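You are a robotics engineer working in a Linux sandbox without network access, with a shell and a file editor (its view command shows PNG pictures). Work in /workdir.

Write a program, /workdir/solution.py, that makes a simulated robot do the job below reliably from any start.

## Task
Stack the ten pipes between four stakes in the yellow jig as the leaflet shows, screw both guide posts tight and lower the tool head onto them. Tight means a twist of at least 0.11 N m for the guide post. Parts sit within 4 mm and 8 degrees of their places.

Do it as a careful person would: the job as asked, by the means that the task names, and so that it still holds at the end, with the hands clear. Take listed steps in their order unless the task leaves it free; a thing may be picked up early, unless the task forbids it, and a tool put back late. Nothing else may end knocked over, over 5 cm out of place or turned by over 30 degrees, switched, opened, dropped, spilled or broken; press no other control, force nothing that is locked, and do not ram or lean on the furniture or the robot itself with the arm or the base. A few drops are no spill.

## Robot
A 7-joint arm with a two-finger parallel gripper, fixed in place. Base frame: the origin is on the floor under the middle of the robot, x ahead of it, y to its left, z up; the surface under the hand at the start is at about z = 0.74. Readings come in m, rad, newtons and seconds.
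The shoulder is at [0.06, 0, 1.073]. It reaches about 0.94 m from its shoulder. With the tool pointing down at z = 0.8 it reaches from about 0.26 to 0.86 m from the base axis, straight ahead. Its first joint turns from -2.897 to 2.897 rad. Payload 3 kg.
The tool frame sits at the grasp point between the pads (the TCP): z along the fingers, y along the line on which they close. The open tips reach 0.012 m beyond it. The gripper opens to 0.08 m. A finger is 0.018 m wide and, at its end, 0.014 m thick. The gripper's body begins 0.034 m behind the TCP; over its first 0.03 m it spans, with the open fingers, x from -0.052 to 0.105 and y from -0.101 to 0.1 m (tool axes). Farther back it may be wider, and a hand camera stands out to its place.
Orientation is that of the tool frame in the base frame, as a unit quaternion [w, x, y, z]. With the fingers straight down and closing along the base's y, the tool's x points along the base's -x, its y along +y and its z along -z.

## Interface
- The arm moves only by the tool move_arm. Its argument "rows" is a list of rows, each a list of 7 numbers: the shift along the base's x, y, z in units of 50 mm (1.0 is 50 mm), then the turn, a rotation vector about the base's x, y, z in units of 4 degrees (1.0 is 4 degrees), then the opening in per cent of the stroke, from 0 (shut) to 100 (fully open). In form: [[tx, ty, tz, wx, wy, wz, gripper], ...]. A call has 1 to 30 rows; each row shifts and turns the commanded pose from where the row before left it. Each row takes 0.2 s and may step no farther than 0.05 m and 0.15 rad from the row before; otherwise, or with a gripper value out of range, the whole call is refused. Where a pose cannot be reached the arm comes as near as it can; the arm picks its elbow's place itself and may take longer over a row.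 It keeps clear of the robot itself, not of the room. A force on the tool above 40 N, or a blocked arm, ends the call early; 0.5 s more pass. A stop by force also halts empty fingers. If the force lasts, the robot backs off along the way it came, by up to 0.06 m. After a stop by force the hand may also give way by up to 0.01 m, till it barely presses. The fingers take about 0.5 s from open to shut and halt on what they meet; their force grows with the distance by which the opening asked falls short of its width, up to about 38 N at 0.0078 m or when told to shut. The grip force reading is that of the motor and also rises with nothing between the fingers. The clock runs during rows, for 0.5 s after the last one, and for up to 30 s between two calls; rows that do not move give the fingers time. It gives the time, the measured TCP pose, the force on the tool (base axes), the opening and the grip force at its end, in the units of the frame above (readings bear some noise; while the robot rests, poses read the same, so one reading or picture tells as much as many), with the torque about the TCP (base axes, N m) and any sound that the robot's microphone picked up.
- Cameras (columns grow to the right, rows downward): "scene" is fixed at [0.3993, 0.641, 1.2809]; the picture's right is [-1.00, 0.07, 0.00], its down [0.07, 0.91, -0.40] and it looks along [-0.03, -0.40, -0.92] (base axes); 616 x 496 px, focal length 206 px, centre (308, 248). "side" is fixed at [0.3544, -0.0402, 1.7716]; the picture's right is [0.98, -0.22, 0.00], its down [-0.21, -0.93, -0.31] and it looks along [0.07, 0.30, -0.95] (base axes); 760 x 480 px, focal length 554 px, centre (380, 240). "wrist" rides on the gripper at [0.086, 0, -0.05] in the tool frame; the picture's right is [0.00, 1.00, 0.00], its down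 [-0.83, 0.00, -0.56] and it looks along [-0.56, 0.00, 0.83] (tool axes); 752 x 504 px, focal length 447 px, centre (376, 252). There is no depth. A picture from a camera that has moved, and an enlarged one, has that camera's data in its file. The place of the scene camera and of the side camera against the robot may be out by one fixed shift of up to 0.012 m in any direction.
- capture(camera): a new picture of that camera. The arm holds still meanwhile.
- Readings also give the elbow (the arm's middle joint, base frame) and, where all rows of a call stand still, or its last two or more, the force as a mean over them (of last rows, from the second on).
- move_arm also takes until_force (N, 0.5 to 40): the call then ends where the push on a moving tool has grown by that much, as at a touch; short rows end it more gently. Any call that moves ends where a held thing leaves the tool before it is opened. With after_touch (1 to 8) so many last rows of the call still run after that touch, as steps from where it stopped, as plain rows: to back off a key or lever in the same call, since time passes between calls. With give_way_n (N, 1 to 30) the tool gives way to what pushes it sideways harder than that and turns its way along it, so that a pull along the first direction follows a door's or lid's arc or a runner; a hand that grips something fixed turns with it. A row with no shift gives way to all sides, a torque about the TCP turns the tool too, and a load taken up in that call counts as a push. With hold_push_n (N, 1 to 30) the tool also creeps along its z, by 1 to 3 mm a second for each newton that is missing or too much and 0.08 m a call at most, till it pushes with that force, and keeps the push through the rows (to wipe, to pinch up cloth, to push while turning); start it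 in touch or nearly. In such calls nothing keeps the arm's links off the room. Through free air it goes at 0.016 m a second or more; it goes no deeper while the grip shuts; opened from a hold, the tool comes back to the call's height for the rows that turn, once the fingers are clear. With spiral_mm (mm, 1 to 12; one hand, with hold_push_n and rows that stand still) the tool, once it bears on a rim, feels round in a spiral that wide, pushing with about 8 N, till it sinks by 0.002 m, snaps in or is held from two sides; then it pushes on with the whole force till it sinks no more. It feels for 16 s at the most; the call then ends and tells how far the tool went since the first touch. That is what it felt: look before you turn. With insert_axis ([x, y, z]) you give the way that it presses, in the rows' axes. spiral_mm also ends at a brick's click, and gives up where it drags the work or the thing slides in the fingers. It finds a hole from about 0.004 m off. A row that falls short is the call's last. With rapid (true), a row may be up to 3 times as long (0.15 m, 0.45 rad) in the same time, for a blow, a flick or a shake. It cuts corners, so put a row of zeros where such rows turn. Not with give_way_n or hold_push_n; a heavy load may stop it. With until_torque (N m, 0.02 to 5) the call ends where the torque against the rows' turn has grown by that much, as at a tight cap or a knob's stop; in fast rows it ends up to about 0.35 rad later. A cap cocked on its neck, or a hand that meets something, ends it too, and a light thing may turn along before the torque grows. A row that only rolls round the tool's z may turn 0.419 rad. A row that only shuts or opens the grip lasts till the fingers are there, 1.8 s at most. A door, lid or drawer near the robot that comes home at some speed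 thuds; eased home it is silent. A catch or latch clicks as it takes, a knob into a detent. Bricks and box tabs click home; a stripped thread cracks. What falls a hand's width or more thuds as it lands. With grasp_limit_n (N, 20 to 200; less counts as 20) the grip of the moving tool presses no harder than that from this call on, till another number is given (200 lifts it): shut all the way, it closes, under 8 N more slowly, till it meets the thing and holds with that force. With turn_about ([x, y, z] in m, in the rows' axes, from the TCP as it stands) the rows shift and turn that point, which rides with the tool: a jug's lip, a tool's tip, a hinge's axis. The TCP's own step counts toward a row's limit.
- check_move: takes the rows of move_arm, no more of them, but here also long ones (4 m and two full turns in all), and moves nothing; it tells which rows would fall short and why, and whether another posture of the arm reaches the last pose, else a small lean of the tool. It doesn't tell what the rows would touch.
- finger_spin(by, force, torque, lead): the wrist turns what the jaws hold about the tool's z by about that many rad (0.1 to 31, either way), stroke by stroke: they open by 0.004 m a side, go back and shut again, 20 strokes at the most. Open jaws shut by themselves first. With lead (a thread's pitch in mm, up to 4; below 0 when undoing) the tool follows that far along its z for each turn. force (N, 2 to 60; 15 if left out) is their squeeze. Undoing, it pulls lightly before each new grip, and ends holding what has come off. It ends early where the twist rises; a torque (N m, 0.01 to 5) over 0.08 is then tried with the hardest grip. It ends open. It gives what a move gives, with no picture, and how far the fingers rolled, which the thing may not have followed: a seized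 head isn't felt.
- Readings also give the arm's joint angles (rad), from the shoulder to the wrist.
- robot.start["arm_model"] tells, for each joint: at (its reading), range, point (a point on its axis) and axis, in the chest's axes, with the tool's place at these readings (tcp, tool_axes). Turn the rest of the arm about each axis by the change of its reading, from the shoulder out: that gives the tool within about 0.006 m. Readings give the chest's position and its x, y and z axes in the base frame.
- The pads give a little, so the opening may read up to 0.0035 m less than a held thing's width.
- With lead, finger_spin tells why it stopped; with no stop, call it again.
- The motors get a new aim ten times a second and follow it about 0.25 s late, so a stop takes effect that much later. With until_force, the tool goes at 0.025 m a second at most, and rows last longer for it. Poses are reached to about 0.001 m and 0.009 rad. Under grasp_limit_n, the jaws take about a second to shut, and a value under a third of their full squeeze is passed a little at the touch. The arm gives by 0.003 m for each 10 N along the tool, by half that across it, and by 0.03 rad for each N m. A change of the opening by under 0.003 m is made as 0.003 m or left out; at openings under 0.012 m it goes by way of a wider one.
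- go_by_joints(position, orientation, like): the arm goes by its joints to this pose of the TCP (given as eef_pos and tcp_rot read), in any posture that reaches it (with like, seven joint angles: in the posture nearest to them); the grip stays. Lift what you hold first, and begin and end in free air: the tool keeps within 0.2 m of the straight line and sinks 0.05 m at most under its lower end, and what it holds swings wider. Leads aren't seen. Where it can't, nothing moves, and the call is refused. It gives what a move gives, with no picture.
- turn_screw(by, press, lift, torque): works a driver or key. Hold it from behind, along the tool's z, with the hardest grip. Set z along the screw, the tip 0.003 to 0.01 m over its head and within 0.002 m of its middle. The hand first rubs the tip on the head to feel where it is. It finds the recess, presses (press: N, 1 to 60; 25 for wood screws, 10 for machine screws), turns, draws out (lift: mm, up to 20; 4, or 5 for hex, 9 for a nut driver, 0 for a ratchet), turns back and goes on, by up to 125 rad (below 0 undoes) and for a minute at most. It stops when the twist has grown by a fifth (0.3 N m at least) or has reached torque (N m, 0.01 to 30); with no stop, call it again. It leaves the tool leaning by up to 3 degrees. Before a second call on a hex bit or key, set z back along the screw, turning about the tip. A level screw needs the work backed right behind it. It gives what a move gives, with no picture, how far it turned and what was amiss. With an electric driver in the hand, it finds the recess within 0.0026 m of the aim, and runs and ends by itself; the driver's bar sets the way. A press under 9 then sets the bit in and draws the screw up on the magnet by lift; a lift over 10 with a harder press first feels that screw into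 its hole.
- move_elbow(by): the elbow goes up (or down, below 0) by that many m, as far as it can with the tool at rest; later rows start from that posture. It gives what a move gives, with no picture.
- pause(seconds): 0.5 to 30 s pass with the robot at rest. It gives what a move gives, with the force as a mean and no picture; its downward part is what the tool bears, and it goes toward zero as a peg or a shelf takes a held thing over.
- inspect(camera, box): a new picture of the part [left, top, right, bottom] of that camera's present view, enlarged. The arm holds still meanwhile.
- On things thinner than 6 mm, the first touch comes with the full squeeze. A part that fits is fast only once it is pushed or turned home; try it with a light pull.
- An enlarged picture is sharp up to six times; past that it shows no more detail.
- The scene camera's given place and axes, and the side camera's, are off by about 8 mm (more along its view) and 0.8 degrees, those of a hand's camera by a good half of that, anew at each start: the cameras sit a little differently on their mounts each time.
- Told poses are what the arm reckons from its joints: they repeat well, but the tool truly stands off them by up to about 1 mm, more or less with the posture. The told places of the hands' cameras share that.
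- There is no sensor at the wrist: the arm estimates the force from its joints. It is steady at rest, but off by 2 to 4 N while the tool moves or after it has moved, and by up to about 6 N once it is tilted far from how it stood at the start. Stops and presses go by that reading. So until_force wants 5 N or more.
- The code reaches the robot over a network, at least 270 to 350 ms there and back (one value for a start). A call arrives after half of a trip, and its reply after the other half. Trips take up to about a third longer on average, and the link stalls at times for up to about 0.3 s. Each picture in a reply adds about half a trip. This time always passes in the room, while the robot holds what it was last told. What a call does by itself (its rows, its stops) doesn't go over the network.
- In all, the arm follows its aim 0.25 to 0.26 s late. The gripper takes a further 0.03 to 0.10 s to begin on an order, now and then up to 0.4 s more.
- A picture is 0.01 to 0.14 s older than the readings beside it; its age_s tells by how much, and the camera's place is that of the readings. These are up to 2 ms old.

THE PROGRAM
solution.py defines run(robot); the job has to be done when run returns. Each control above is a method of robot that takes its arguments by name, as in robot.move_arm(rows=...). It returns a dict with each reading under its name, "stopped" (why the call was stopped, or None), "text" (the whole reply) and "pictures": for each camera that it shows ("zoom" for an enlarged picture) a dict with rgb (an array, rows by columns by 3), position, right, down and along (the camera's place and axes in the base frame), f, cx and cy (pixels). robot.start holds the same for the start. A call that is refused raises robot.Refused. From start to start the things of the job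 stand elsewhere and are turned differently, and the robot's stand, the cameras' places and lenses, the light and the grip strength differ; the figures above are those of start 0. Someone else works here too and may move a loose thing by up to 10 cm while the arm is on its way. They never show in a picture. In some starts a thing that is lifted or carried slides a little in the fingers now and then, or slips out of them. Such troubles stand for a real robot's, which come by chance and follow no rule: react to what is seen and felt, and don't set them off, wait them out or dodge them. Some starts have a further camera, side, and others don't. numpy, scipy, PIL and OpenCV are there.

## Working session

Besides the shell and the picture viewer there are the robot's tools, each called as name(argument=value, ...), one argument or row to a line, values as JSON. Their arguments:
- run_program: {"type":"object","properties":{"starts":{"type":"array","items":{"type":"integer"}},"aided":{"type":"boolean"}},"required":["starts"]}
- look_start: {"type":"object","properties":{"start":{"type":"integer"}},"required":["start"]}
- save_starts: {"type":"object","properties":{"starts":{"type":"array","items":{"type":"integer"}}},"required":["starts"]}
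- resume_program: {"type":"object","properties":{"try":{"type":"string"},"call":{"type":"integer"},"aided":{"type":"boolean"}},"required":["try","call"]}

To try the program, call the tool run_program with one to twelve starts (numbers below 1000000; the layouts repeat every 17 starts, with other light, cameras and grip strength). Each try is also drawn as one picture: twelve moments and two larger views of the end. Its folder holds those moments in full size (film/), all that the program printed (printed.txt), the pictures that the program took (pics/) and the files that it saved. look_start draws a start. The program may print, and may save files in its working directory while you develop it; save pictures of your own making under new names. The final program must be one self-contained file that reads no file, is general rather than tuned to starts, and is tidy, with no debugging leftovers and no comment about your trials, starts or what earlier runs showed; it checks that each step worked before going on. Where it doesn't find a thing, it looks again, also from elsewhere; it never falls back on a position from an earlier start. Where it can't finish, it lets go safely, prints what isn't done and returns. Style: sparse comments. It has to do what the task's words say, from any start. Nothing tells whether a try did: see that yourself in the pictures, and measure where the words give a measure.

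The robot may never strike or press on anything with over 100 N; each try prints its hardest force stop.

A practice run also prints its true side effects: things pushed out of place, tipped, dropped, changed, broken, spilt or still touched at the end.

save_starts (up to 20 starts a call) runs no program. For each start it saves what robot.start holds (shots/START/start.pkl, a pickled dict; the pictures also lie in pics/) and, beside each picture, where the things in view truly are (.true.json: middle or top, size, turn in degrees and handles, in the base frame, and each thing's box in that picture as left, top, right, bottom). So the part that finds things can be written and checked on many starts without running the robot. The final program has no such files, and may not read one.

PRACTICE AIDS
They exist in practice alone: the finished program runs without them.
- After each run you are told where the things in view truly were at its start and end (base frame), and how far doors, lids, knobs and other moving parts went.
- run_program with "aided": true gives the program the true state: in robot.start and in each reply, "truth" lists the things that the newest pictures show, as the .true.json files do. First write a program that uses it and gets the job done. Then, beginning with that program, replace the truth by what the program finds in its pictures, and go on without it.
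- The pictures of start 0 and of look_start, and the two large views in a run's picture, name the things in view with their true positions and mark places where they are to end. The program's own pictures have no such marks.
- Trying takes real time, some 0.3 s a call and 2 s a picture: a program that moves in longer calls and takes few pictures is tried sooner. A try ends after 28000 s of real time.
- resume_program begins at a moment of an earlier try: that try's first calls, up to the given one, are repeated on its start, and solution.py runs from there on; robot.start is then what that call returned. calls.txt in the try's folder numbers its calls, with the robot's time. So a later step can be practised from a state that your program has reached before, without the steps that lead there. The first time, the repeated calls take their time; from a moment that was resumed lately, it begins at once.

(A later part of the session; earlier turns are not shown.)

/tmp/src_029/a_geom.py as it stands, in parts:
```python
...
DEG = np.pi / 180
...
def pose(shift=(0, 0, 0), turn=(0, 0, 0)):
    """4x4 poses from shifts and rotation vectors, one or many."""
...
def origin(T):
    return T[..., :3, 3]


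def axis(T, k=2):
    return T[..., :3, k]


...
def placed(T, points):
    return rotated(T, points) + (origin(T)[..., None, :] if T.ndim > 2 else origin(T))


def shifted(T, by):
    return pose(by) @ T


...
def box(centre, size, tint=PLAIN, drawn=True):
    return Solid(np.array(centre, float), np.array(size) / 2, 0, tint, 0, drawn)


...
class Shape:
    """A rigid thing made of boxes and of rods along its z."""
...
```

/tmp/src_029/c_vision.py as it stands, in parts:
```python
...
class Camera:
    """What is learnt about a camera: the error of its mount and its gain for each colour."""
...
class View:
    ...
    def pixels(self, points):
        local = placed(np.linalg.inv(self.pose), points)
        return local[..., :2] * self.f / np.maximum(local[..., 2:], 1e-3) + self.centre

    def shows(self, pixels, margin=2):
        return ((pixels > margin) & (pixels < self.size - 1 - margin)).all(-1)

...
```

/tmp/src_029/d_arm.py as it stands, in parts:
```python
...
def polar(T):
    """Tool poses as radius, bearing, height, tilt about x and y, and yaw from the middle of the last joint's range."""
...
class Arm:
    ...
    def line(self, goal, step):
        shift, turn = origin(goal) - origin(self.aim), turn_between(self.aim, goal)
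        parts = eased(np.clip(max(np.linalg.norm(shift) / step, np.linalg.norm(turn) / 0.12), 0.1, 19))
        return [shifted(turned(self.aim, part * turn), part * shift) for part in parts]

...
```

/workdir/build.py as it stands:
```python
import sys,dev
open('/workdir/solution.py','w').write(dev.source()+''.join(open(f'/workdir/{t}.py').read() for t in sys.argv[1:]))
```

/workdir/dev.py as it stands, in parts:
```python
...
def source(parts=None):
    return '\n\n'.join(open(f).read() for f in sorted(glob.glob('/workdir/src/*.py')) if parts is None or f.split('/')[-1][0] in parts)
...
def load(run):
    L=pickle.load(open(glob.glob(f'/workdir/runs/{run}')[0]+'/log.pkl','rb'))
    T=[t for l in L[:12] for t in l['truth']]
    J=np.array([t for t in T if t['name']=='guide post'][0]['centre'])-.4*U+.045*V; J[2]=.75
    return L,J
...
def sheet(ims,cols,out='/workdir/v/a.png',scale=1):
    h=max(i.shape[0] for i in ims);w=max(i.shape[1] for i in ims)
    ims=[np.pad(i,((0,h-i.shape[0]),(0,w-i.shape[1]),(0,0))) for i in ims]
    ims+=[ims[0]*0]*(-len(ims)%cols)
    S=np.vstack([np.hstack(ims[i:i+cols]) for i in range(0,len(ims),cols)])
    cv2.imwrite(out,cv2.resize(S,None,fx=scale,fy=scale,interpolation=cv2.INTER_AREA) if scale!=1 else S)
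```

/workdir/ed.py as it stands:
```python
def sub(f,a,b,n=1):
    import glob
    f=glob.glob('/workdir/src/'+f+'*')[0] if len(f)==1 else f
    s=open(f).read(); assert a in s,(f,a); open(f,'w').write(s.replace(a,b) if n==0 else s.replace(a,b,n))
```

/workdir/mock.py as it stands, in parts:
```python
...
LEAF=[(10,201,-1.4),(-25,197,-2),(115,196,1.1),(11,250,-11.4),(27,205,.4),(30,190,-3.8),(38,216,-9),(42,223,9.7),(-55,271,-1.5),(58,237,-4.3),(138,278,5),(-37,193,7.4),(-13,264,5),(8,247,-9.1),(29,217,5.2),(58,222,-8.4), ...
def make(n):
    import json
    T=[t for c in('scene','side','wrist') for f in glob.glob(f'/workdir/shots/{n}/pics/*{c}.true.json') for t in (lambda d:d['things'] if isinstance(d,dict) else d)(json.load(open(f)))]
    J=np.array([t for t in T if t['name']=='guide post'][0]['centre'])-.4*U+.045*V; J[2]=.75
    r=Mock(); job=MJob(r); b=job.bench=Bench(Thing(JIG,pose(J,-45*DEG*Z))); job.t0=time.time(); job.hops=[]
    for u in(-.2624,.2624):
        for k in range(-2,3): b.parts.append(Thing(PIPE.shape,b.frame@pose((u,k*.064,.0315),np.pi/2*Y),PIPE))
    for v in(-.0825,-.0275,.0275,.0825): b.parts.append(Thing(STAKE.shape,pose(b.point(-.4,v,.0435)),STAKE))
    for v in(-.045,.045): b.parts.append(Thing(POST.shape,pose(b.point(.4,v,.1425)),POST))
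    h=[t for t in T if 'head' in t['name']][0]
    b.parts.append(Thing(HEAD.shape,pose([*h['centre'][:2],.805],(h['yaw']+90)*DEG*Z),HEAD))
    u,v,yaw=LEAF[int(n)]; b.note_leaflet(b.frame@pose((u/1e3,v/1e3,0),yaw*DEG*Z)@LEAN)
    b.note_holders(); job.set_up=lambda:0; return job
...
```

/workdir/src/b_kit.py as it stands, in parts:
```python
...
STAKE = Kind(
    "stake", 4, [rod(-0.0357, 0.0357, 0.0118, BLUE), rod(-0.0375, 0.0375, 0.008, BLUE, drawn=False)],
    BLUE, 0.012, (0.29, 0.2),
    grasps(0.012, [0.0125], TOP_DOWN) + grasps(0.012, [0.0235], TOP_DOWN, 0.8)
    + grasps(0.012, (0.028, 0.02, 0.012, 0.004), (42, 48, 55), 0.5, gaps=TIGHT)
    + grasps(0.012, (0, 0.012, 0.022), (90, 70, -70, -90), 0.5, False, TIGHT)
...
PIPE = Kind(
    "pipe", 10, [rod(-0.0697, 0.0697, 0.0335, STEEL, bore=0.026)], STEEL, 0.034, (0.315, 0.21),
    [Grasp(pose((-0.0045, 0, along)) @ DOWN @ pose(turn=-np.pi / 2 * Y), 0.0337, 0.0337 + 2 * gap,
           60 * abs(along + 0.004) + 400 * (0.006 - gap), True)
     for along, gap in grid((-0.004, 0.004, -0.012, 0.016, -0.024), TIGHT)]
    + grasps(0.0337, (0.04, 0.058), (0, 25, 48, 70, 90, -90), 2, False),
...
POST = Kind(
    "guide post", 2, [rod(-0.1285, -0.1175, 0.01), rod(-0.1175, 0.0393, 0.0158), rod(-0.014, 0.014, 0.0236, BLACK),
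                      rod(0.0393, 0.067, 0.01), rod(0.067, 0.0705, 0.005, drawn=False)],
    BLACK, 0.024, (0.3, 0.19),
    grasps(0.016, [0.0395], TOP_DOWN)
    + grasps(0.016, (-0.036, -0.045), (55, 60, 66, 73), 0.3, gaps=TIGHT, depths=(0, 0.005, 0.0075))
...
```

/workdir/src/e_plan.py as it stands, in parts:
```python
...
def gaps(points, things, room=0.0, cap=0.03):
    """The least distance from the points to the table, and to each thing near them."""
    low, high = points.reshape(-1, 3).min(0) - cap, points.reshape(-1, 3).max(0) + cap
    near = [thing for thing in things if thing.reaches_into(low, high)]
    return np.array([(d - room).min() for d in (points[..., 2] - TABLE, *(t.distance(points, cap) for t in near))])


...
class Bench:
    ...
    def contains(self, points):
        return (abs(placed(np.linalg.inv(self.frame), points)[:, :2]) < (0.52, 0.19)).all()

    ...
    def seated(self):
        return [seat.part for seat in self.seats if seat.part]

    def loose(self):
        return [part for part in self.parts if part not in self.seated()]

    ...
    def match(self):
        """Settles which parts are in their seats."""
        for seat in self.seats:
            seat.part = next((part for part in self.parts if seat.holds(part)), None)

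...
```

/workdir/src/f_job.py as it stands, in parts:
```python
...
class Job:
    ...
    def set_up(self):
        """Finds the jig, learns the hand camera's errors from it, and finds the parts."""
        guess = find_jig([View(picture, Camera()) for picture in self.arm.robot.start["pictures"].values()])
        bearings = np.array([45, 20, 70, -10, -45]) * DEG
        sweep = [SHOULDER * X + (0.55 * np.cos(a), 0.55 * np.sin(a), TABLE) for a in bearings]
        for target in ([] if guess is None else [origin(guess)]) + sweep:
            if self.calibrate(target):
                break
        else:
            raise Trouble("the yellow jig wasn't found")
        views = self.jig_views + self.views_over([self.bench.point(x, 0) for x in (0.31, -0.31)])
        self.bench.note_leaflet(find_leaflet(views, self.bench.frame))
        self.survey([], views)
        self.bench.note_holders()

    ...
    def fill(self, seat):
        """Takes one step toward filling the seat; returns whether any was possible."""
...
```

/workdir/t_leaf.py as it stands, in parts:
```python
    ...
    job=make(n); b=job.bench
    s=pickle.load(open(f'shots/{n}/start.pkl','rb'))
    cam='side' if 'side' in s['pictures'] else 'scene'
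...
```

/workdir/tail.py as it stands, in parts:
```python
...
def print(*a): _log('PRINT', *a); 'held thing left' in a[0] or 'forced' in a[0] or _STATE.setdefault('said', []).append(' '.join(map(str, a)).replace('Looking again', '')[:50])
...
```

```bash
cd /workdir && cat > t_top.py <<'E'
from dev import *
import json
exec(source('abc'))
ims=[]
for n in range(17):
    st=pickle.load(open(f'shots/{n}/start.pkl','rb'))
    T=[t for c in('scene','side','wrist') for f in glob.glob(f'/workdir/shots/{n}/pics/*{c}.true.json') for t in (lambda d:d['things'] if isinstance(d,dict) else d)(json.load(open(f)))]
    J=np.array([t for t in T if t['name']=='guide post'][0]['centre'])-.4*U+.045*V; J[2]=.74
    v=View(st['pictures']['scene'],Camera())
    us,vs=np.arange(-.9,.7,.004),np.arange(.55,-.3,-.004)
    P=J+us[None,:,None]*U+vs[:,None,None]*V
    px=v.pixels(P).astype(np.float32)
    im=cv2.remap(np.ascontiguousarray(v.rgb[...,::-1]),px,None,cv2.INTER_LINEAR)
    for y in(.24,): cv2.line(im,(0,int((.55-y)/.004)),(400,int((.55-y)/.004)),(0,255,0),1)
    cv2.putText(im,str(n),(5,15),0,.5,(0,255,255),1); ims.append(im)
sheet(ims,4)
E
timeout 200 python t_top.py
```

```text
(no output)
```

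View /workdir/v/a.png

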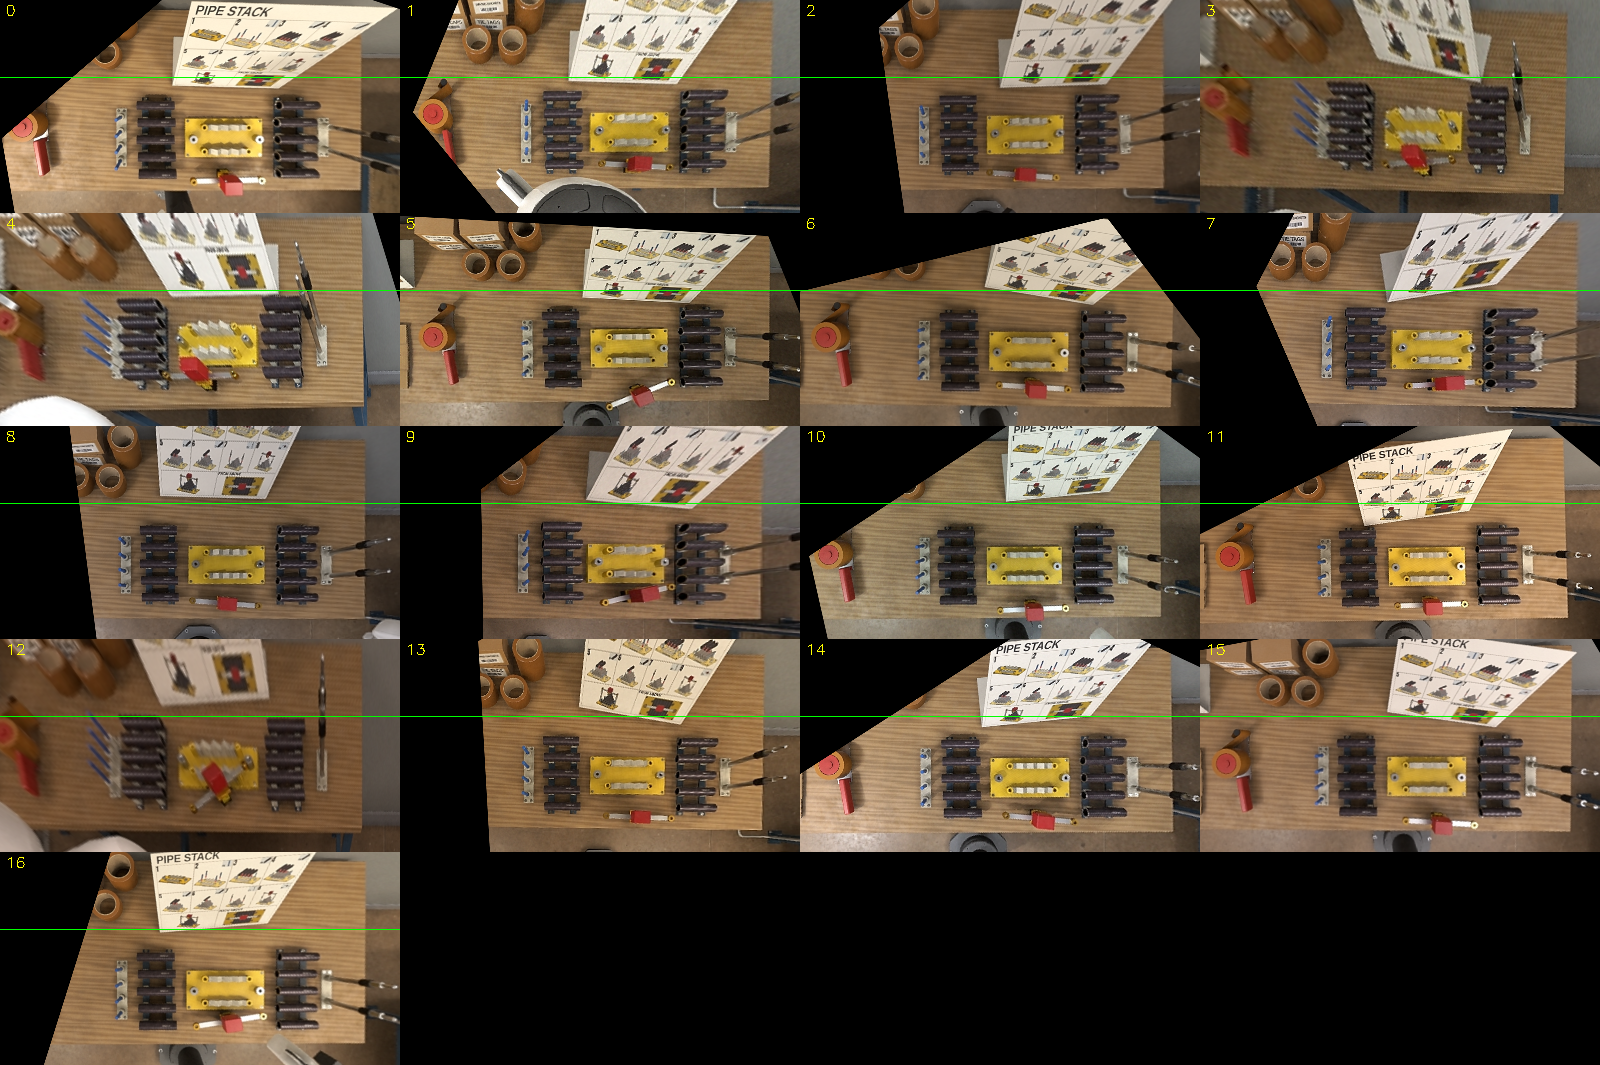

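```bash
cd /workdir && grep -n "LEAF\|search stake\|END blue" runs/029_start411/log.txt | cut -c1-200; python - <<'E'
import cv2
a=cv2.imread('/workdir/runs/029_start411/film.png'); cv2.imwrite('/workdir/v/a.png',a[600:])
E
```

```text
5:  60.2 LEAF [ 12. 249.   0.]
7:  60.2 search stake 4 of 4 views 10 pic 10 t 2.1 [0.55, 0.6, 0.55, 0.5]
33: 146.1 search stake 1 of 1 views 3 pic 17 t 0.6 [0.58] [-89.  14.  18.] [-0.62, 0.79, 0.0]
48: 213.2 search stake 1 of 1 views 3 pic 20 t 0.6 [0.6] [-96.  24.  18.] [-0.6, 0.8, 0.0]
61: 281.0 search stake 1 of 1 views 3 pic 23 t 0.6 [0.6] [-121.   52.   18.] [-0.78, 0.62, 0.0]
74: 346.5 search stake 1 of 1 views 3 pic 26 t 0.6 [0.61] [-137.   65.   18.] [-0.78, 0.62, 0.0]
86: 410.1 search stake 0 of 1 views 3 pic 29 t 3.8 [0.0, 0.0, 0.0, 0.0, 0.0, 0.0, 0.0, 0.0, 0.0, 0.0]
96: 428.8 search stake 0 of 1 views 6 pic 32 t 5.9 [0.0, 0.0, 0.0, 0.0, 0.0, 0.0, 0.0, 0.0, 0.0, 0.0]
106: 450.1 search stake 0 of 1 views 6 pic 35 t 6.4 [0.0, 0.0, 0.0, 0.0, 0.0, 0.0, 0.0, 0.0, 0.0, 0.0]
116: 473.4 search stake 0 of 1 views 6 pic 38 t 6.2 [0.0, 0.0, 0.0, 0.0, 0.0, 0.0, 0.0, 0.0, 0.0, 0.0]
129: 499.9 search stake 0 of 1 views 6 pic 41 t 0.8 
138: 513.0 search stake 1 of 1 views 6 pic 44 t 1.2 [0.36] [-14. 216.  31.] [0.19, -0.59, 0.79]
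149: 549.2 search stake 0 of 1 views 3 pic 48 t 3.8 [0.0, 0.0, 0.0, 0.0, 0.0, 0.0, 0.0, 0.0, 0.0, 0.0]
162: 567.0 search stake 0 of 1 views 6 pic 51 t 7.3 [0.0, 0.0, 0.0, 0.0, 0.0, 0.0, 0.0, 0.0, 0.0, 0.0]
173: 589.8 search stake 0 of 1 views 6 pic 54 t 6.6 [0.0, 0.0, 0.0, 0.0, 0.0, 0.0, 0.0, 0.0, 0.0, 0.0]
190: 614.5 search stake 1 of 1 views 6 pic 57 t 1.3 [0.35] [-52. 237.  13.] [-0.97, 0.09, 0.24]
362:1109.7 search stake 0 of 1 views 3 pic 96 t 3.8 [0.0, 0.0, 0.0, 0.0, 0.0, 0.0, 0.0, 0.0, 0.0, 0.0]
368:1127.9 search stake 0 of 1 views 6 pic 99 t 7.4 [0.0, 0.0, 0.0, 0.0, 0.0, 0.0, 0.0, 0.0, 0.0, 0.0]
374:1150.5 search stake 0 of 1 views 6 pic 102 t 6.4 [0.0, 0.0, 0.0, 0.0, 0.0, 0.0, 0.0, 0.0, 0.0, 0.0]
376:1171.1 search stake 0 of 1 views 6 pic 105 t 0.8 
381:1192.0 search stake 0 of 1 views 6 pic 108 t 0.9 
386:1204.8 search stake 1 of 1 views 6 pic 111 t 1.2 [0.34] [-14. 218.  29.] [0.21, -0.58, 0.78]
390:1235.3 search stake 0 of 1 views 3 pic 114 t 3.7 [0.0, 0.0, 0.0, 0.0, 0.0, 0.0, 0.0, 0.0, 0.0, 0.0]
396:1253.5 search stake 0 of 1 views 6 pic 117 t 7.3 [0.0, 0.0, 0.0, 0.0, 0.0, 0.0, 0.0, 0.0, 0.0, 0.0]
402:1275.9 search stake 0 of 1 views 6 pic 120 t 6.1 [0.0, 0.0, 0.0, 0.0, 0.0, 0.0, 0.0, 0.0, 0.0, 0.0]
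404:1296.2 search stake 0 of 1 views 6 pic 123 t 1.2 [0.08]
409:1317.5 search stake 0 of 1 views 6 pic 126 t 0.8 
414:1330.4 search stake 1 of 1 views 6 pic 129 t 1.1 [0.33] [-25. 222.  30.] [-0.11, -0.52, 0.85]
431:1361.8 END blue stake [-0.5 -0.2  0. ] -71.0 0
432:1361.8 END blue stake [ 31.9 202.7 -43. ] 22.0 90
433:1361.8 END blue stake [ 0.  -0.2  0. ] -45.0 0
434:1361.8 END blue stake [ 0.2 -0.   0. ] -74.0 0
```

View /workdir/v/a.png

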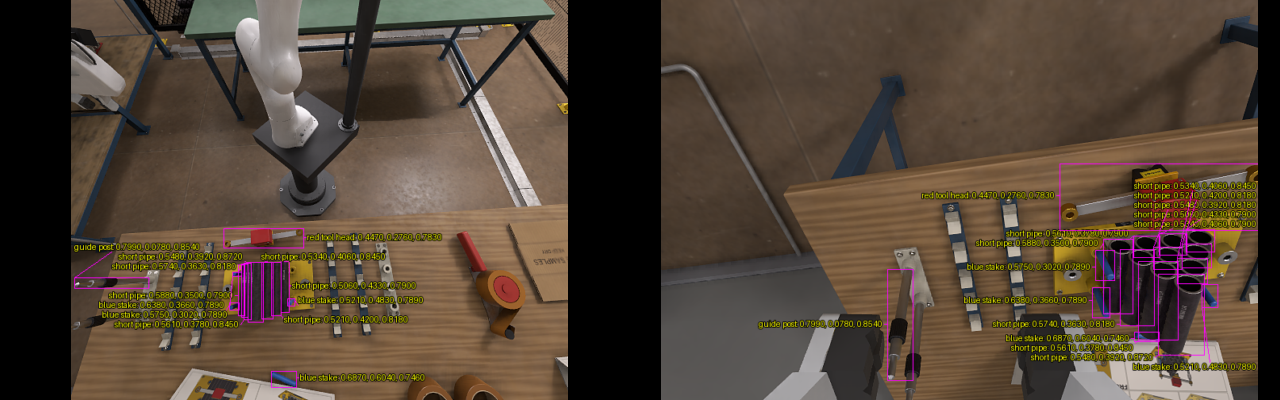

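```bash
cd /workdir && cat > /tmp/e10.py <<'E'
from ed import sub
sub('b','''CLUTTER = Shape([box((0, 0.44, 0.1), (1.6, 0.4, 0.2)), box((-0.8, 0, 0.1), (0.38, 0.8, 0.2))], 1)
''','''# The parts of the bench where other people's things stand.
CLUTTER = Shape([box((0, 0.56, 0.1), (1.6, 0.4, 0.2)), box((-0.55, 0.46, 0.1), (0.5, 0.4, 0.2)),
                 box((-0.8, 0, 0.1), (0.38, 0.8, 0.2))], 1)
''')
sub('b','(-0.245, 0.26)','(-0.245, 0.32)')
E
PYTHONPATH=/workdir python /tmp/e10.py; (timeout 280 python t_case2.py 9 stake 1 -69 232 6 .98 -.19 0 2>&1 | tail -22 | cut -c1-150) & (timeout 280 python t_case2.py 3 stake 1 -51 248 6 .98 -.2 0 2>&1 | tail -22 | cut -c1-150 > /tmp/o2); wait; cat /tmp/o2; grep -n "left the" runs/031_start5007/calls.txt | cut -c1-200; sed -n 1,5p runs/031_start5007/calls.txt | cut -c1-200
```

```text
source [0. 0. 0.]
    -0.6 0.075 [-10.   4.   0.] tilt 45 yaw  169 span 0.684 LEAFLET_ROOM -0.6 [  9. -54.  12.] cost inf
    -1.4 0.075 [-10.   7.   0.] tilt 45 yaw  169 span 0.686 LEAFLET_ROOM -1.4 [  9. -54.  12.] cost inf
    -2.1 0.075 [-10.   0.   0.] tilt 26 yaw  -11 span 0.703 LEAFLET_ROOM -2.1 [-9. 54. 12.] cost inf
    -2.3 0.075 [-9.  4.  0.] tilt 45 yaw  169 span 0.686 LEAFLET_ROOM -2.3 [  9. -54.  12.] cost inf
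    -2.5 0.075 [-10.   0.   0.] tilt 22 yaw  -11 span 0.711 LEAFLET_ROOM -2.5 [-9. 54. 12.] cost inf
    -3.0 0.075 [-9.  7.  0.] tilt 45 yaw  169 span 0.687 LEAFLET_ROOM -3.0 [  9. -54.  12.] cost inf
stake [-400.   28.   43.] tilt  0 yaw   18 span 0.646 -> [-83.  45.  49.] tilt  0 yaw   44 span 0.583 g [ 0.  0. 12.] rows 82 zmax 1.10 t7.1
stake [-400.   83.   43.] tilt  6 yaw   35 span 0.679 -> [ 83. -45.  49.] tilt  6 yaw   30 span 0.496 g [ 0.  0. 12.] rows 77 zmax 0.93 t7.9
False 23.233373641967773
source [0. 0. 0.]
ok 228 0.075 [-9.  7.  0.] tilt 45 yaw  170 span 0.702 13.5
ok 233 0.075 [-10.   7.   0.] tilt 45 yaw  170 span 0.701 11.7
    2.0 0.075 [-10.   7.   0.] tilt 45 yaw  170 span 0.701 LEAFLET_ROOM 3.6 [  9. -54.  12.] cost 10.3
    2.0 0.075 [-9.  7.  0.] tilt 45 yaw  170 span 0.702 LEAFLET_ROOM 2.0 [  9. -54.  12.] cost 12.0
    1.4 0.075 [-10.   4.   0.] tilt 45 yaw  169 span 0.699 LEAFLET_ROOM 4.4 [  9. -54.  12.] cost inf
    0.2 0.075 [-7.  7.  0.] tilt 45 yaw  170 span 0.704 LEAFLET_ROOM 0.2 [  9. -54.  12.] cost inf
    0.2 0.075 [-9.  4.  0.] tilt 45 yaw  170 span 0.701 LEAFLET_ROOM 2.7 [  9. -54.  12.] cost inf
    -1.6 0.075 [-10.   0.   0.] tilt 30 yaw  169 span 0.711 LEAFLET_ROOM -1.6 [105. -25. -41.] cost inf
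stake [-51. 248.   6.] tilt 45 yaw  170 span 0.701 -> [-500. -155.    6.] tilt  0 yaw   48 span 0.555 g [-10.   7.   0.] rows 127 zmax 1.10 t7.5
stake [-500. -155.    6.] tilt 42 yaw  135 span 0.493 -> [-83.  45.  49.] tilt 48 yaw  -47 span 0.517 g [-10.   0.  28.] rows 125 zmax 0.94 t1.3
True 8.73304557800293
1 4.3 s move_arm
2 4.7 s capture
3 10.9 s move_arm
4 11.3 s capture
5 16.4 s move_arm
```

```bash
cd /workdir && cat > t_wall.py <<'E'
"""stakes/posts that have rolled to the leaflet"""
from mock import *
kind={'stake':STAKE,'post':POST,'pipe':PIPE}[sys.argv[1]]
for i in range(int(sys.argv[2]),int(sys.argv[3])):
    rng=np.random.default_rng(i); n=i%17; job=make(n); job.quiet=True; b=job.bench
    k={STAKE:1,PIPE:6,POST:14}[kind]
    for s in b.seats[:k]:
        p=sorted([p for p in b.parts if p.kind is s.kind and p not in b.seated()],key=lambda p:origin(p.pose)@axis(b.frame,1))[0]; p.pose=s.rest; b.match()
    part=sorted([p for p in b.loose() if p.kind is kind],key=lambda p:origin(p.pose)@axis(b.frame,1))[0]; b.laid_out.remove(part)
    u=rng.uniform(-.15,.1); a=LEAF[n][2]+rng.choice((0,2,-2,7,-7,15,-15))
    T=b.frame@pose((u,.1,0),a*DEG*Z)@kind.lying[0]
    while gaps(placed(T,kind.skin),[b.backdrop])[1:].min(initial=1)>.002: T=shifted(T,.0005*V)
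    part.pose=T; job.hops=[]; t=time.time(); res='ok'
    try:
        for _ in range(6):
            b.match()
            if part in b.seated(): break
            others=[p for p in b.loose() if p.kind is kind and p is not part]; b.parts=[p for p in b.parts if p not in others]; b.fixtures+=others
            if not job.fill(b.seats[k]): res='FAIL'; break
        else: res='LOOP'
    except (Trouble,Upset) as e: res=str(e)
    print(i,'L',n,(placed(np.linalg.inv(b.frame),origin(T))*1e3).round(),'a %.0f'%(a-LEAF[n][2]),'r %.3f'%polar(T)[0],res,''.join(h[0][1].upper() if h[1] else h[0][1] for h in job.hops),'%.0fs'%(time.time()-t),flush=True)
E
cat > /tmp/e11.py <<'E'
from ed import sub
sub('e','''                if (borne or points is on_end) and self.contains(swept[-1]) and gaps(swept, others).min() > -0.0015:
''','''                if (borne or points is on_end) and safe and gaps(swept, others).min() > -0.0015:
''')
sub('e','''                if (borne or points is on_end) and safe''','''                safe = self.beyond(swept[-1]) <= self.beyond(swept[0])
                if (borne or points is on_end) and safe''')
sub('e','''    def contains(self, points):
        return (abs(placed(np.linalg.inv(self.frame), points)[:, :2]) < (0.52, 0.19)).all()
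''','''    def beyond(self, points):
        """How far the points reach out of the part of the bench that is good to work on."""
        return np.maximum(abs(placed(np.linalg.inv(self.frame), points)[:, :2]) - (0.52, 0.19), 0).max()
''')
sub('e','if self.contains(skin):','if not self.beyond(skin):')
E
PYTHONPATH=/workdir python /tmp/e11.py; (timeout 560 python t_wall.py stake 0 17 > /tmp/o1 2>&1) & (timeout 560 python t_wall.py stake 17 34 > /tmp/o2 2>&1); wait; cat /tmp/o1 /tmp/o2
```

```text
0 L 0 [  9. 185.   6.] a 7 r 0.711 ok tT 14s
1 L 1 [-22. 176.   6.] a 15 r 0.799 ok tT 8s
2 L 2 [-85. 180.   6.] a 0 r 0.713 ok tT 17s
3 L 3 [-129.  265.    6.] a 2 r 0.889 FAIL  3s
4 L 4 [ 86. 184.   6.] a -15 r 0.772 ok tT 10s
5 L 5 [ 51. 177.   6.] a 0 r 0.802 ok tT 11s
6 L 6 [-15. 208.   6.] a 7 r 0.781 ok tT 12s
7 L 7 [  6. 200.   6.] a -7 r 0.823 ok tT 7s
8 L 8 [-68. 258.   6.] a 2 r 0.837 ok tT 11s
9 L 9 [ 68. 215.   6.] a -15 r 0.849 ok _itT 46s
10 L 10 [ 89. 261.   6.] a 2 r 0.833 ok tT 8s
11 L 11 [-118.  161.    6.] a 15 r 0.797 FAIL __ 43s
12 L 12 [-87. 236.   6.] a -15 r 0.908 FAIL o 4s
13 L 13 [ 66. 216.   6.] a 15 r 0.839 ok _tT 24s
14 L 14 [ 58. 203.   6.] a -7 r 0.835 ok tT 7s
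15 L 15 [ 23. 211.   6.] a -7 r 0.783 ok tT 11s
16 L 16 [ -8. 226.   6.] a 15 r 0.799 ok tT 8s
17 L 0 [ 61. 188.   6.] a 0 r 0.721 ok tT 16s
18 L 1 [-50. 185.   6.] a 2 r 0.807 ok tT 12s
19 L 2 [-45. 180.   6.] a -2 r 0.707 ok tT 17s
20 L 3 [-80. 255.   6.] a 2 r 0.877 ok tT 8s
21 L 4 [ 45. 192.   6.] a -2 r 0.773 ok tT 15s
22 L 5 [-58. 180.   6.] a -7 r 0.803 ok tT 11s
23 L 6 [ 23. 205.   6.] a -2 r 0.779 ok tT 15s
24 L 7 [-67. 183.   6.] a 15 r 0.807 ok tT 8s
25 L 8 [-110.  251.    6.] a 15 r 0.836 ok _tT 31s
26 L 9 [-27. 227.   6.] a 7 r 0.851 ok tT 8s
27 L 10 [ 24. 255.   6.] a 2 r 0.829 ok tT 10s
28 L 11 [ 63. 193.   6.] a 2 r 0.815 ok tT 10s
29 L 12 [-137.  237.    6.] a -7 r 0.911 FAIL o 5s
30 L 13 [-91. 242.   6.] a 15 r 0.872 FAIL __ 23s
31 L 14 [ 76. 205.   6.] a 7 r 0.840 FAIL  6s
32 L 15 [-110.  226.    6.] a -15 r 0.811 ok tT 7s
33 L 16 [-39. 231.   6.] a -2 r 0.804 ok tT 14s
```

```bash
cd /workdir && sed -i 's/part.pose=T; job.hops=\[\]/part.pose=T; job.quiet=len(sys.argv)<5; job.hops=[]/' t_wall.py && (timeout 200 python t_wall.py stake 11 12 v; timeout 200 python t_wall.py stake 30 31 v ) > /tmp/o1 2>&1 & cd /workdir; timeout 280 python t_case2.py 14 stake 1 76 205 6 .977 .21 0 2>&1 | tail -22 | cut -c1-150 | head -8; wait; cat /tmp/o1
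```

```text
source [0. 0. 0.]
    0.4 0.075 [-10.   7.   0.] tilt 15 yaw   22 span 0.710 LEAFLET_ROOM 2.9 [ -9. -54.  12.] cost inf
    -0.8 0.075 [-10.   0.   0.] tilt 26 yaw   22 span 0.692 stake -4.8 [105.  25. -95.] cost inf
    -1.3 0.075 [-10.   0.   0.] tilt 22 yaw   22 span 0.700 LEAFLET_ROOM -1.3 [ -9. -54.  12.] cost inf
    -2.9 0.075 [-10.  -4.   0.] tilt 30 yaw   22 span 0.689 stake -7.1 [105.  25. -50.] cost inf
    -3.0 0.075 [-10.  -4.   0.] tilt 26 yaw   22 span 0.695 LEAFLET_ROOM -3.0 [ -9. -54.  12.] cost inf
    -3.7 0.075 [-10.  -4.   0.] tilt 22 yaw   22 span 0.703 LEAFLET_ROOM -3.7 [ -9. -54.  12.] cost inf
stake [-400.   28.   43.] tilt  0 yaw   18 span 0.646 -> [-83.  45.  49.] tilt  0 yaw   44 span 0.583 g [ 0.  0. 12.] rows 82 zmax 1.10 t6.0
nudge [-72. 173.  26.] tilt 40 yaw  150 span 0.638 [-23. -10.   0.] t12.6
nudge [-83. 167.  17.] tilt 40 yaw  194 span 0.637 [-23. -10.   0.] t32.9
11 L 11 [-118.  161.    6.] a 15 r 0.797 FAIL __ 43s
nudge [-34. 234.  17.] tilt 40 yaw  181 span 0.692 [-80.  -8.   0.] t6.0
nudge [-111.  232.   17.] tilt 40 yaw  176 span 0.699 [-50.  -5.   0.] t20.0
30 L 13 [-91. 242.   6.] a 15 r 0.872 FAIL __ 23s
```

```bash
cd /workdir && python build.py tail && awk '$2>130 && $2<150' runs/031_start5007/calls.txt; awk '$2>385 && $2<412' runs/029_start411/calls.txt
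```

```text
47 131.1 s move_arm
48 132.8 s move_arm
49 137.0 s move_arm
50 138.3 s move_arm
51 141.3 s move_arm
52 145.7 s move_arm
53 146.1 s capture
100 391.2 s move_arm
101 393.0 s move_arm
102 394.7 s move_arm
103 399.5 s move_arm
104 399.8 s capture
105 404.8 s move_arm
106 405.1 s capture
107 410.1 s move_arm
108 410.5 s capture
```

resume_program(
  try="031_start5007",
  call=51,
  aided=true,
)

```text
start 5007: the program ran to its end; ended at 1087 s after 331 calls; force stops 0; side effects: none; picture: runs/032_start5007/film.png
truly, at the start (base frame, m): short pipe middle [0.274, 0.485, 0.771], turned 45.0 degrees; short pipe middle [0.645, 0.114, 0.771], turned 45.0 degrees; short pipe middle [0.318, 0.532, 0.771], turned 45.0 degrees; short pipe middle [0.687, 0.163, 0.771], turned 45.0 degrees; short pipe middle [0.36, 0.581, 0.771], turned 45.0 degrees; short pipe middle [0.732, 0.208, 0.771], turned 45.0 degrees; short pipe middle [0.407, 0.624, 0.771], turned 45.0 degrees; short pipe middle [0.775, 0.255, 0.771], turned 45.0 degrees; short pipe middle [0.45, 0.671, 0.771], turned 45.0 degrees; short pipe middle [0.827, 0.294, 0.771], turned 45.0 degrees; blue stake middle [0.207, 0.617, 0.783], turned -45.0 degrees; blue stake middle [0.246, 0.656, 0.783], turned -45.0 degrees; blue stake middle [0.285, 0.695, 0.783], turned -45.0 degrees; blue stake middle [0.324, 0.734, 0.783], turned -45.0 degrees; red tool head middle [0.468, 0.297, 0.783], turned 148.0 degrees; guide post middle [0.799, 0.078, 0.854], turned -45.0 degrees
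truly, at the end (base frame, m): short pipe middle [0.588, 0.351, 0.79], turned -45.0 degrees; short pipe middle [0.562, 0.378, 0.79], turned -45.0 degrees; short pipe middle [0.535, 0.406, 0.79], turned -45.0 degrees; short pipe middle [0.507, 0.433, 0.79], turned -45.0 degrees; short pipe middle [0.575, 0.364, 0.818], turned -45.0 degrees; short pipe middle [0.548, 0.392, 0.818], turned -45.0 degrees; short pipe middle [0.522, 0.421, 0.818], turned -45.0 degrees; short pipe middle [0.561, 0.378, 0.845], turned -45.0 degrees; short pipe middle [0.535, 0.406, 0.845], turned -45.0 degrees; short pipe middle [0.547, 0.392, 0.873], turned -45.0 degrees; blue stake middle [0.639, 0.366, 0.789], turned -60.0 degrees; blue stake middle [0.663, 0.607, 0.746], turned -148.0 degrees; blue stake middle [0.521, 0.483, 0.789], turned -45.0 degrees; blue stake middle [0.575, 0.302, 0.789], turned -90.0 degrees; red tool head middle [0.468, 0.297, 0.783], turned 148.0 degrees; guide post middle [0.799, 0.078, 0.854], turned -45.0 degrees
['NUDGE', 'NUDGE', 'NUDGE', 'NUDGE', 'NUDGE', 'NUDGE', 'Stopping: no stake can be brought to its place.', 'Not done: place stake (1), place tool head (1), pl', '10 pipe 1.7 4 stake 193.2 1 head 200.5 1 post 279.8'] [0.9 0.8 1.2]
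```

resume_program(
  try="029_start411",
  call=108,
  aided=true,
)

```text
start 411: the program ran to its end; ended at 992 s after 243 calls; force stops 0; side effects: none; picture: runs/033_start411/film.png
truly, at the start (base frame, m): short pipe middle [0.274, 0.485, 0.771], turned 45.0 degrees; short pipe middle [0.645, 0.114, 0.771], turned 45.0 degrees; short pipe middle [0.318, 0.532, 0.771], turned 45.0 degrees; short pipe middle [0.686, 0.163, 0.771], turned 45.0 degrees; short pipe middle [0.36, 0.581, 0.771], turned 45.0 degrees; short pipe middle [0.732, 0.208, 0.771], turned 45.0 degrees; short pipe middle [0.407, 0.624, 0.771], turned 45.0 degrees; short pipe middle [0.775, 0.256, 0.771], turned 45.0 degrees; short pipe middle [0.45, 0.671, 0.771], turned 45.0 degrees; short pipe middle [0.827, 0.294, 0.771], turned 45.0 degrees; blue stake middle [0.207, 0.617, 0.783], turned -45.0 degrees; blue stake middle [0.246, 0.656, 0.783], turned -45.0 degrees; blue stake middle [0.285, 0.695, 0.783], turned -45.0 degrees; blue stake middle [0.324, 0.734, 0.783], turned -45.0 degrees; red tool head middle [0.447, 0.276, 0.783], turned -40.0 degrees; guide post middle [0.799, 0.078, 0.854], turned -45.0 degrees
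truly, at the end (base frame, m): short pipe middle [0.589, 0.351, 0.79], turned -45.0 degrees; short pipe middle [0.562, 0.379, 0.79], turned -45.0 degrees; short pipe middle [0.534, 0.406, 0.791], turned -45.0 degrees; short pipe middle [0.506, 0.433, 0.79], turned -45.0 degrees; short pipe middle [0.575, 0.364, 0.818], turned -45.0 degrees; short pipe middle [0.548, 0.392, 0.818], turned -45.0 degrees; short pipe middle [0.52, 0.42, 0.818], turned -45.0 degrees; short pipe middle [0.562, 0.378, 0.845], turned -45.0 degrees; short pipe middle [0.534, 0.406, 0.845], turned -45.0 degrees; short pipe middle [0.548, 0.392, 0.872], turned -45.0 degrees; blue stake middle [0.638, 0.366, 0.789], turned -71.0 degrees; blue stake middle [0.687, 0.604, 0.746], turned 22.0 degrees; blue stake middle [0.521, 0.483, 0.789], turned -45.0 degrees; blue stake middle [0.575, 0.302, 0.789], turned -73.0 degrees; red tool head middle [0.447, 0.276, 0.783], turned -40.0 degrees; guide post middle [0.799, 0.078, 0.854], turned -45.0 degrees
['Stopping: no stake can be brought to its place.', 'Not done: place stake (1), place tool head (1), pl', '10 pipe 1.4 4 stake 209.7 1 head 220.1 1 post 279.8'] [1.4 0.7 0.5]
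```

```bash
cd /workdir && grep -n "PRINT\|search stake\|LEAF\|PUSH\|no reach\|feel\|PLAN stake\|until" runs/032_start5007/log.txt | cut -c1-220 | head -36; echo; grep -n "PRINT\|search stake\|LEAF\|PUSH\|no reach\|PLAN stake" runs/033_start411/log.txt | cut -c1-220 | head -24
```

```text
5: 202.5 LEAF [ 56. 237.   0.]
7: 202.5 search stake 4 of 4 views 10 pic 10 t 2.9 [0.58, 0.56, 0.58, 0.61]
10: 202.5 PLAN stake 1 0 t 0.1 [-400.   26.   55.] tilt 0 yaw 18 span 0.645 -> [-83.  45.  62.] tilt 0 yaw 44 span 0.583 g [ 0.   0.  12.5]
12: 233.1    move_arm {'until_force': 7.5} z 0.7944 F [0.0, -0.6, 0.1] Tz 0.05 w 0.0243  
13: 233.1    feel short 0.6
17: 247.7    move_arm {'until_force': 7.5} z 0.8007 F [-1.6, -0.5, 0.3] Tz -0.02 w 0.0114 stopped in row 19: TOUCH 
18: 247.7    feel short 7.2
20: 252.6 PLAN stake 1 0 t 0.1 [-400.   81.   55.] tilt 6 yaw 35 span 0.678 -> [ 83. -45.  62.] tilt 6 yaw 30 span 0.495 g [ 0.   0.  12.5]
22: 263.7    move_arm {'until_force': 7.5} z 0.7953 F [-0.3, -0.7, 0.0] Tz 0.1 w 0.0243  
23: 263.7    feel short 0.6
27: 281.1    move_arm {'until_force': 7.5} z 0.8011 F [-0.7, 0.2, 0.2] Tz 0.0 w 0.0114 stopped in row 19: TOUCH 
28: 281.1    feel short 7.1
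30: 285.9 PLAN stake 1 0 t 0.0 none
31: 285.9 PLAN stake 1 55 t 2.6 none
32: 285.9 PLAN stake 1 13055 t 5.7 none
35: 309.4    move_arm {'until_force': 7.5} z 0.7739 F [-0.6, -0.7, -0.3] Tz 0.07 w 0.0452  
36: 309.4    feel short 0.2
40: 322.7    move_arm {'until_force': 7.5} z 0.7939 F [-0.6, -1.1, -2.1] Tz 0.06 w 0.0331 stopped in row 8: TOUCH 
41: 322.7    feel short 5.0
44: 329.4 PLAN stake 1 0 t 0.0 none
45: 329.4 PLAN stake 1 56 t 2.4 none
46: 329.4 PLAN stake 1 12056 t 3.0 none
49: 350.5    move_arm {'until_force': 7.5} z 0.7748 F [-0.9, -1.3, -1.2] Tz 0.07 w 0.046  
50: 350.5    feel short 0.3
54: 364.1    move_arm {'until_force': 7.5} z 0.8016 F [0.9, -2.2, -2.7] Tz -0.06 w 0.0331 stopped in row 9: TOUCH 
55: 364.1    feel short 5.3
58: 371.1 PLAN stake 1 0 t 0.0 none
59: 371.1 PLAN stake 1 59 t 1.7 none
60: 371.1 PLAN stake 1 11059 t 2.3 none
63: 391.1    move_arm {'until_force': 7.5} z 0.7745 F [-0.3, -0.2, -1.2] Tz 0.12 w 0.046  
64: 391.1    feel short 0.4
68: 404.7    move_arm {'until_force': 7.5} z 0.8019 F [0.4, -0.4, -1.8] Tz -0.01 w 0.0331 stopped in row 9: TOUCH 
69: 404.7    feel short 5.6
72: 411.6 PLAN stake 1 0 t 0.0 none
73: 411.6 PLAN stake 1 61 t 1.9 none
74: 411.6 PLAN stake 1 10061 t 2.1 none

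5: 471.4 LEAF [ 12. 249.   0.]
7: 471.4 search stake 4 of 4 views 10 pic 10 t 2.9 [0.57, 0.56, 0.56, 0.59]
10: 471.4 PLAN stake 1 0 t 0.1 [-400.   26.   55.] tilt 0 yaw 18 span 0.646 -> [-83.  45.  62.] tilt 0 yaw 44 span 0.583 g [ 0.   0.  12.5]
21: 525.3 PLAN stake 1 0 t 0.0 [-400.   81.   55.] tilt 6 yaw 35 span 0.678 -> [ 83. -45.  61.] tilt 6 yaw 45 span 0.499 g [ 0.   0.  12.5]
32: 563.2 PLAN stake 1 0 t 0.0 none
33: 563.2 PLAN stake 1 54 t 2.0 none
34: 563.2 PLAN stake 1 13054 t 4.4 none
46: 601.7 PLAN stake 1 0 t 0.0 none
47: 601.7 PLAN stake 1 55 t 2.1 none
48: 601.7 PLAN stake 1 12055 t 2.8 none
60: 640.7 PLAN stake 1 0 t 0.0 none
61: 640.7 PLAN stake 1 57 t 1.3 none
62: 640.7 PLAN stake 1 11057 t 1.9 none
74: 678.1 PLAN stake 1 0 t 0.0 none
75: 678.1 PLAN stake 1 58 t 1.8 none
76: 678.1 PLAN stake 1 10058 t 2.0 none
88: 716.3 PLAN stake 1 0 t 0.0 none
89: 716.3 PLAN stake 1 60 t 1.6 none
90: 716.3 PLAN stake 1 9060 t 1.8 none
102: 753.7 PLAN stake 1 0 t 0.0 none
103: 753.7 PLAN stake 1 61 t 1.8 none
104: 753.7 PLAN stake 1 8061 t 2.0 none
116: 791.7 PLAN stake 1 0 t 0.0 none
117: 791.7 PLAN stake 1 61 t 2.1 none
```

```bash
cd /workdir && grep -n -A9 "PUSH" runs/032_start5007/log.txt | grep -v "align\|PLAN" | cut -c1-200 | head -24;  grep "align stake" runs/032_start5007/log.txt | tail -3 | cut -c1-200; grep "search stake\|align stake" runs/033_start411/log.txt | tail -4 | cut -c1-200; python - <<'E'
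from dev import *
exec(source('abc'))
ims=[]
for r in('032_start5007','033_start411'):
    P=pickle.load(open(f'runs/{r}/pics.pkl','rb'))
    c=[]
    for k,p in enumerate(P):
        pic={**p['pic'],'rgb':cv2.imdecode(p['pic']['rgb'],1)}; cam=Camera(); cam.mount=p['mount']; v=View(pic,cam)
        for t in p['truth'] or []:
            if 'stake' in t['name'] and t['centre'][2]<.75:
                px=v.pixels(np.array(t['centre']))
                if v.shows(px,70): c.append((np.linalg.norm(origin(v.pose)-t['centre']),k,v,px))
    for d,k,v,px in sorted(c,key=lambda a:a[0])[:4]:
        x,y=px.astype(int); ims.append(cv2.resize(np.ascontiguousarray(v.rgb[y-65:y+65,x-65:x+65,::-1]),None,fx=3,fy=3,interpolation=cv2.INTER_CUBIC))
sheet(ims,4)
E
```

```text
177: 714.9 PUSH [-115.  228.   27.] tilt 40 yaw 166 span 0.710 [ 78.5 -15.3  -0. ]
178- 743.9    move_arm {'until_force': 7.5} z 0.7667 F [-2.7, -0.4, 0.8] Tz 0.19 w 0.0  
179- 743.9    feel short 0.6
180- 750.8    move_arm {'until_force': 10} z 0.7674 F [-3.1, -0.7, 0.3] Tz 0.17 w 0.0  
181- 771.9 search stake 1 of 1 views 3 pic 52 t 0.8 [0.63] [-71. 232.   6.] [0.98, -0.18, -0.0]
185: 771.9 PUSH [-114.  227.   27.] tilt 40 yaw 166 span 0.709 [ 78.7 -14.6  -0. ]
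186- 800.5    move_arm {'until_force': 7.5} z 0.7675 F [-2.8, -0.3, 1.2] Tz 0.1 w 0.0  
187- 800.5    feel short 0.4
188- 807.4    move_arm {'until_force': 10} z 0.7671 F [-3.5, 0.2, 0.1] Tz -0.02 w 0.0  
189- 828.5 search stake 1 of 1 views 3 pic 55 t 0.8 [0.63] [-71. 232.   6.] [0.98, -0.19, -0.0]
193: 828.5 PUSH [-115.  228.   27.] tilt 40 yaw 165 span 0.710 [ 78.5 -15.6  -0. ]
194- 857.1    move_arm {'until_force': 7.5} z 0.7675 F [-2.3, -0.6, 0.2] Tz 0.19 w 0.0  
195- 857.1    feel short 0.4
196- 864.0    move_arm {'until_force': 10} z 0.7670 F [-2.8, -1.1, 1.2] Tz 0.24 w 0.0  
197- 885.1 search stake 1 of 1 views 3 pic 58 t 0.8 [0.63] [-71. 232.   6.] [0.98, -0.17, -0.0]
201: 885.1 PUSH [-114.  227.   27.] tilt 40 yaw 167 span 0.708 [ 78.8 -13.9  -0. ]
202- 914.1    move_arm {'until_force': 7.5} z 0.7672 F [-2.3, -1.9, 1.7] Tz 0.19 w 0.0  
203- 914.1    feel short 0.5
204- 920.9    move_arm {'until_force': 10} z 0.7670 F [-1.9, -1.3, 1.0] Tz 0.13 w 0.0  
205- 942.0 search stake 1 of 1 views 3 pic 61 t 0.8 [0.63] [-71. 231.   6.] [-0.98, 0.2, 0.0]
209: 942.0 PUSH [-115.  227.   27.] tilt 40 yaw 165 span 0.710 [ 78.4 -16.1  -0. ]
210- 971.0    move_arm {'until_force': 7.5} z 0.7672 F [-2.1, -0.1, 2.4] Tz 0.17 w 0.0  
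211- 971.0    feel short 0.4
212- 977.9    move_arm {'until_force': 10} z 0.7674 F [-3.1, -0.3, 0.3] Tz 0.1 w 0.0  
 252.6    align stake 1 pic 13 0.46 moved [-0.5 -0.5  0.3] turn 0.1 err [ 0.7 -0.5  0.4]
 258.2    align stake 1 pic 14 0.48 moved [-1.9 -0.3  0.1] turn 0.0 err [-0.5 -0.8 -0.6]
 285.9    align stake 1 pic 16 0.43 moved [0.1 0.  0.2] turn 0.0 err [ 0.5 -1.2  0.3]
 530.6    align stake 1 pic 14 0.47 moved [-1.6 -0.1  0.1] turn 0.0 err [ 0.7 -0.1 -0.5]
 563.2    align stake 1 pic 16 0.38 moved [0.1 0.  0.7] turn 0.0 err [ 1.3 -0.8  0.8]
 963.0 search stake 1 of 1 views 3 pic 49 t 0.7 [0.64] [-52. 248.   6.] [-0.92, 0.39, 0.0]
 979.2 search stake 1 of 1 views 3 pic 52 t 0.7 [0.64] [-52. 247.   6.] [0.93, -0.38, -0.0]
```

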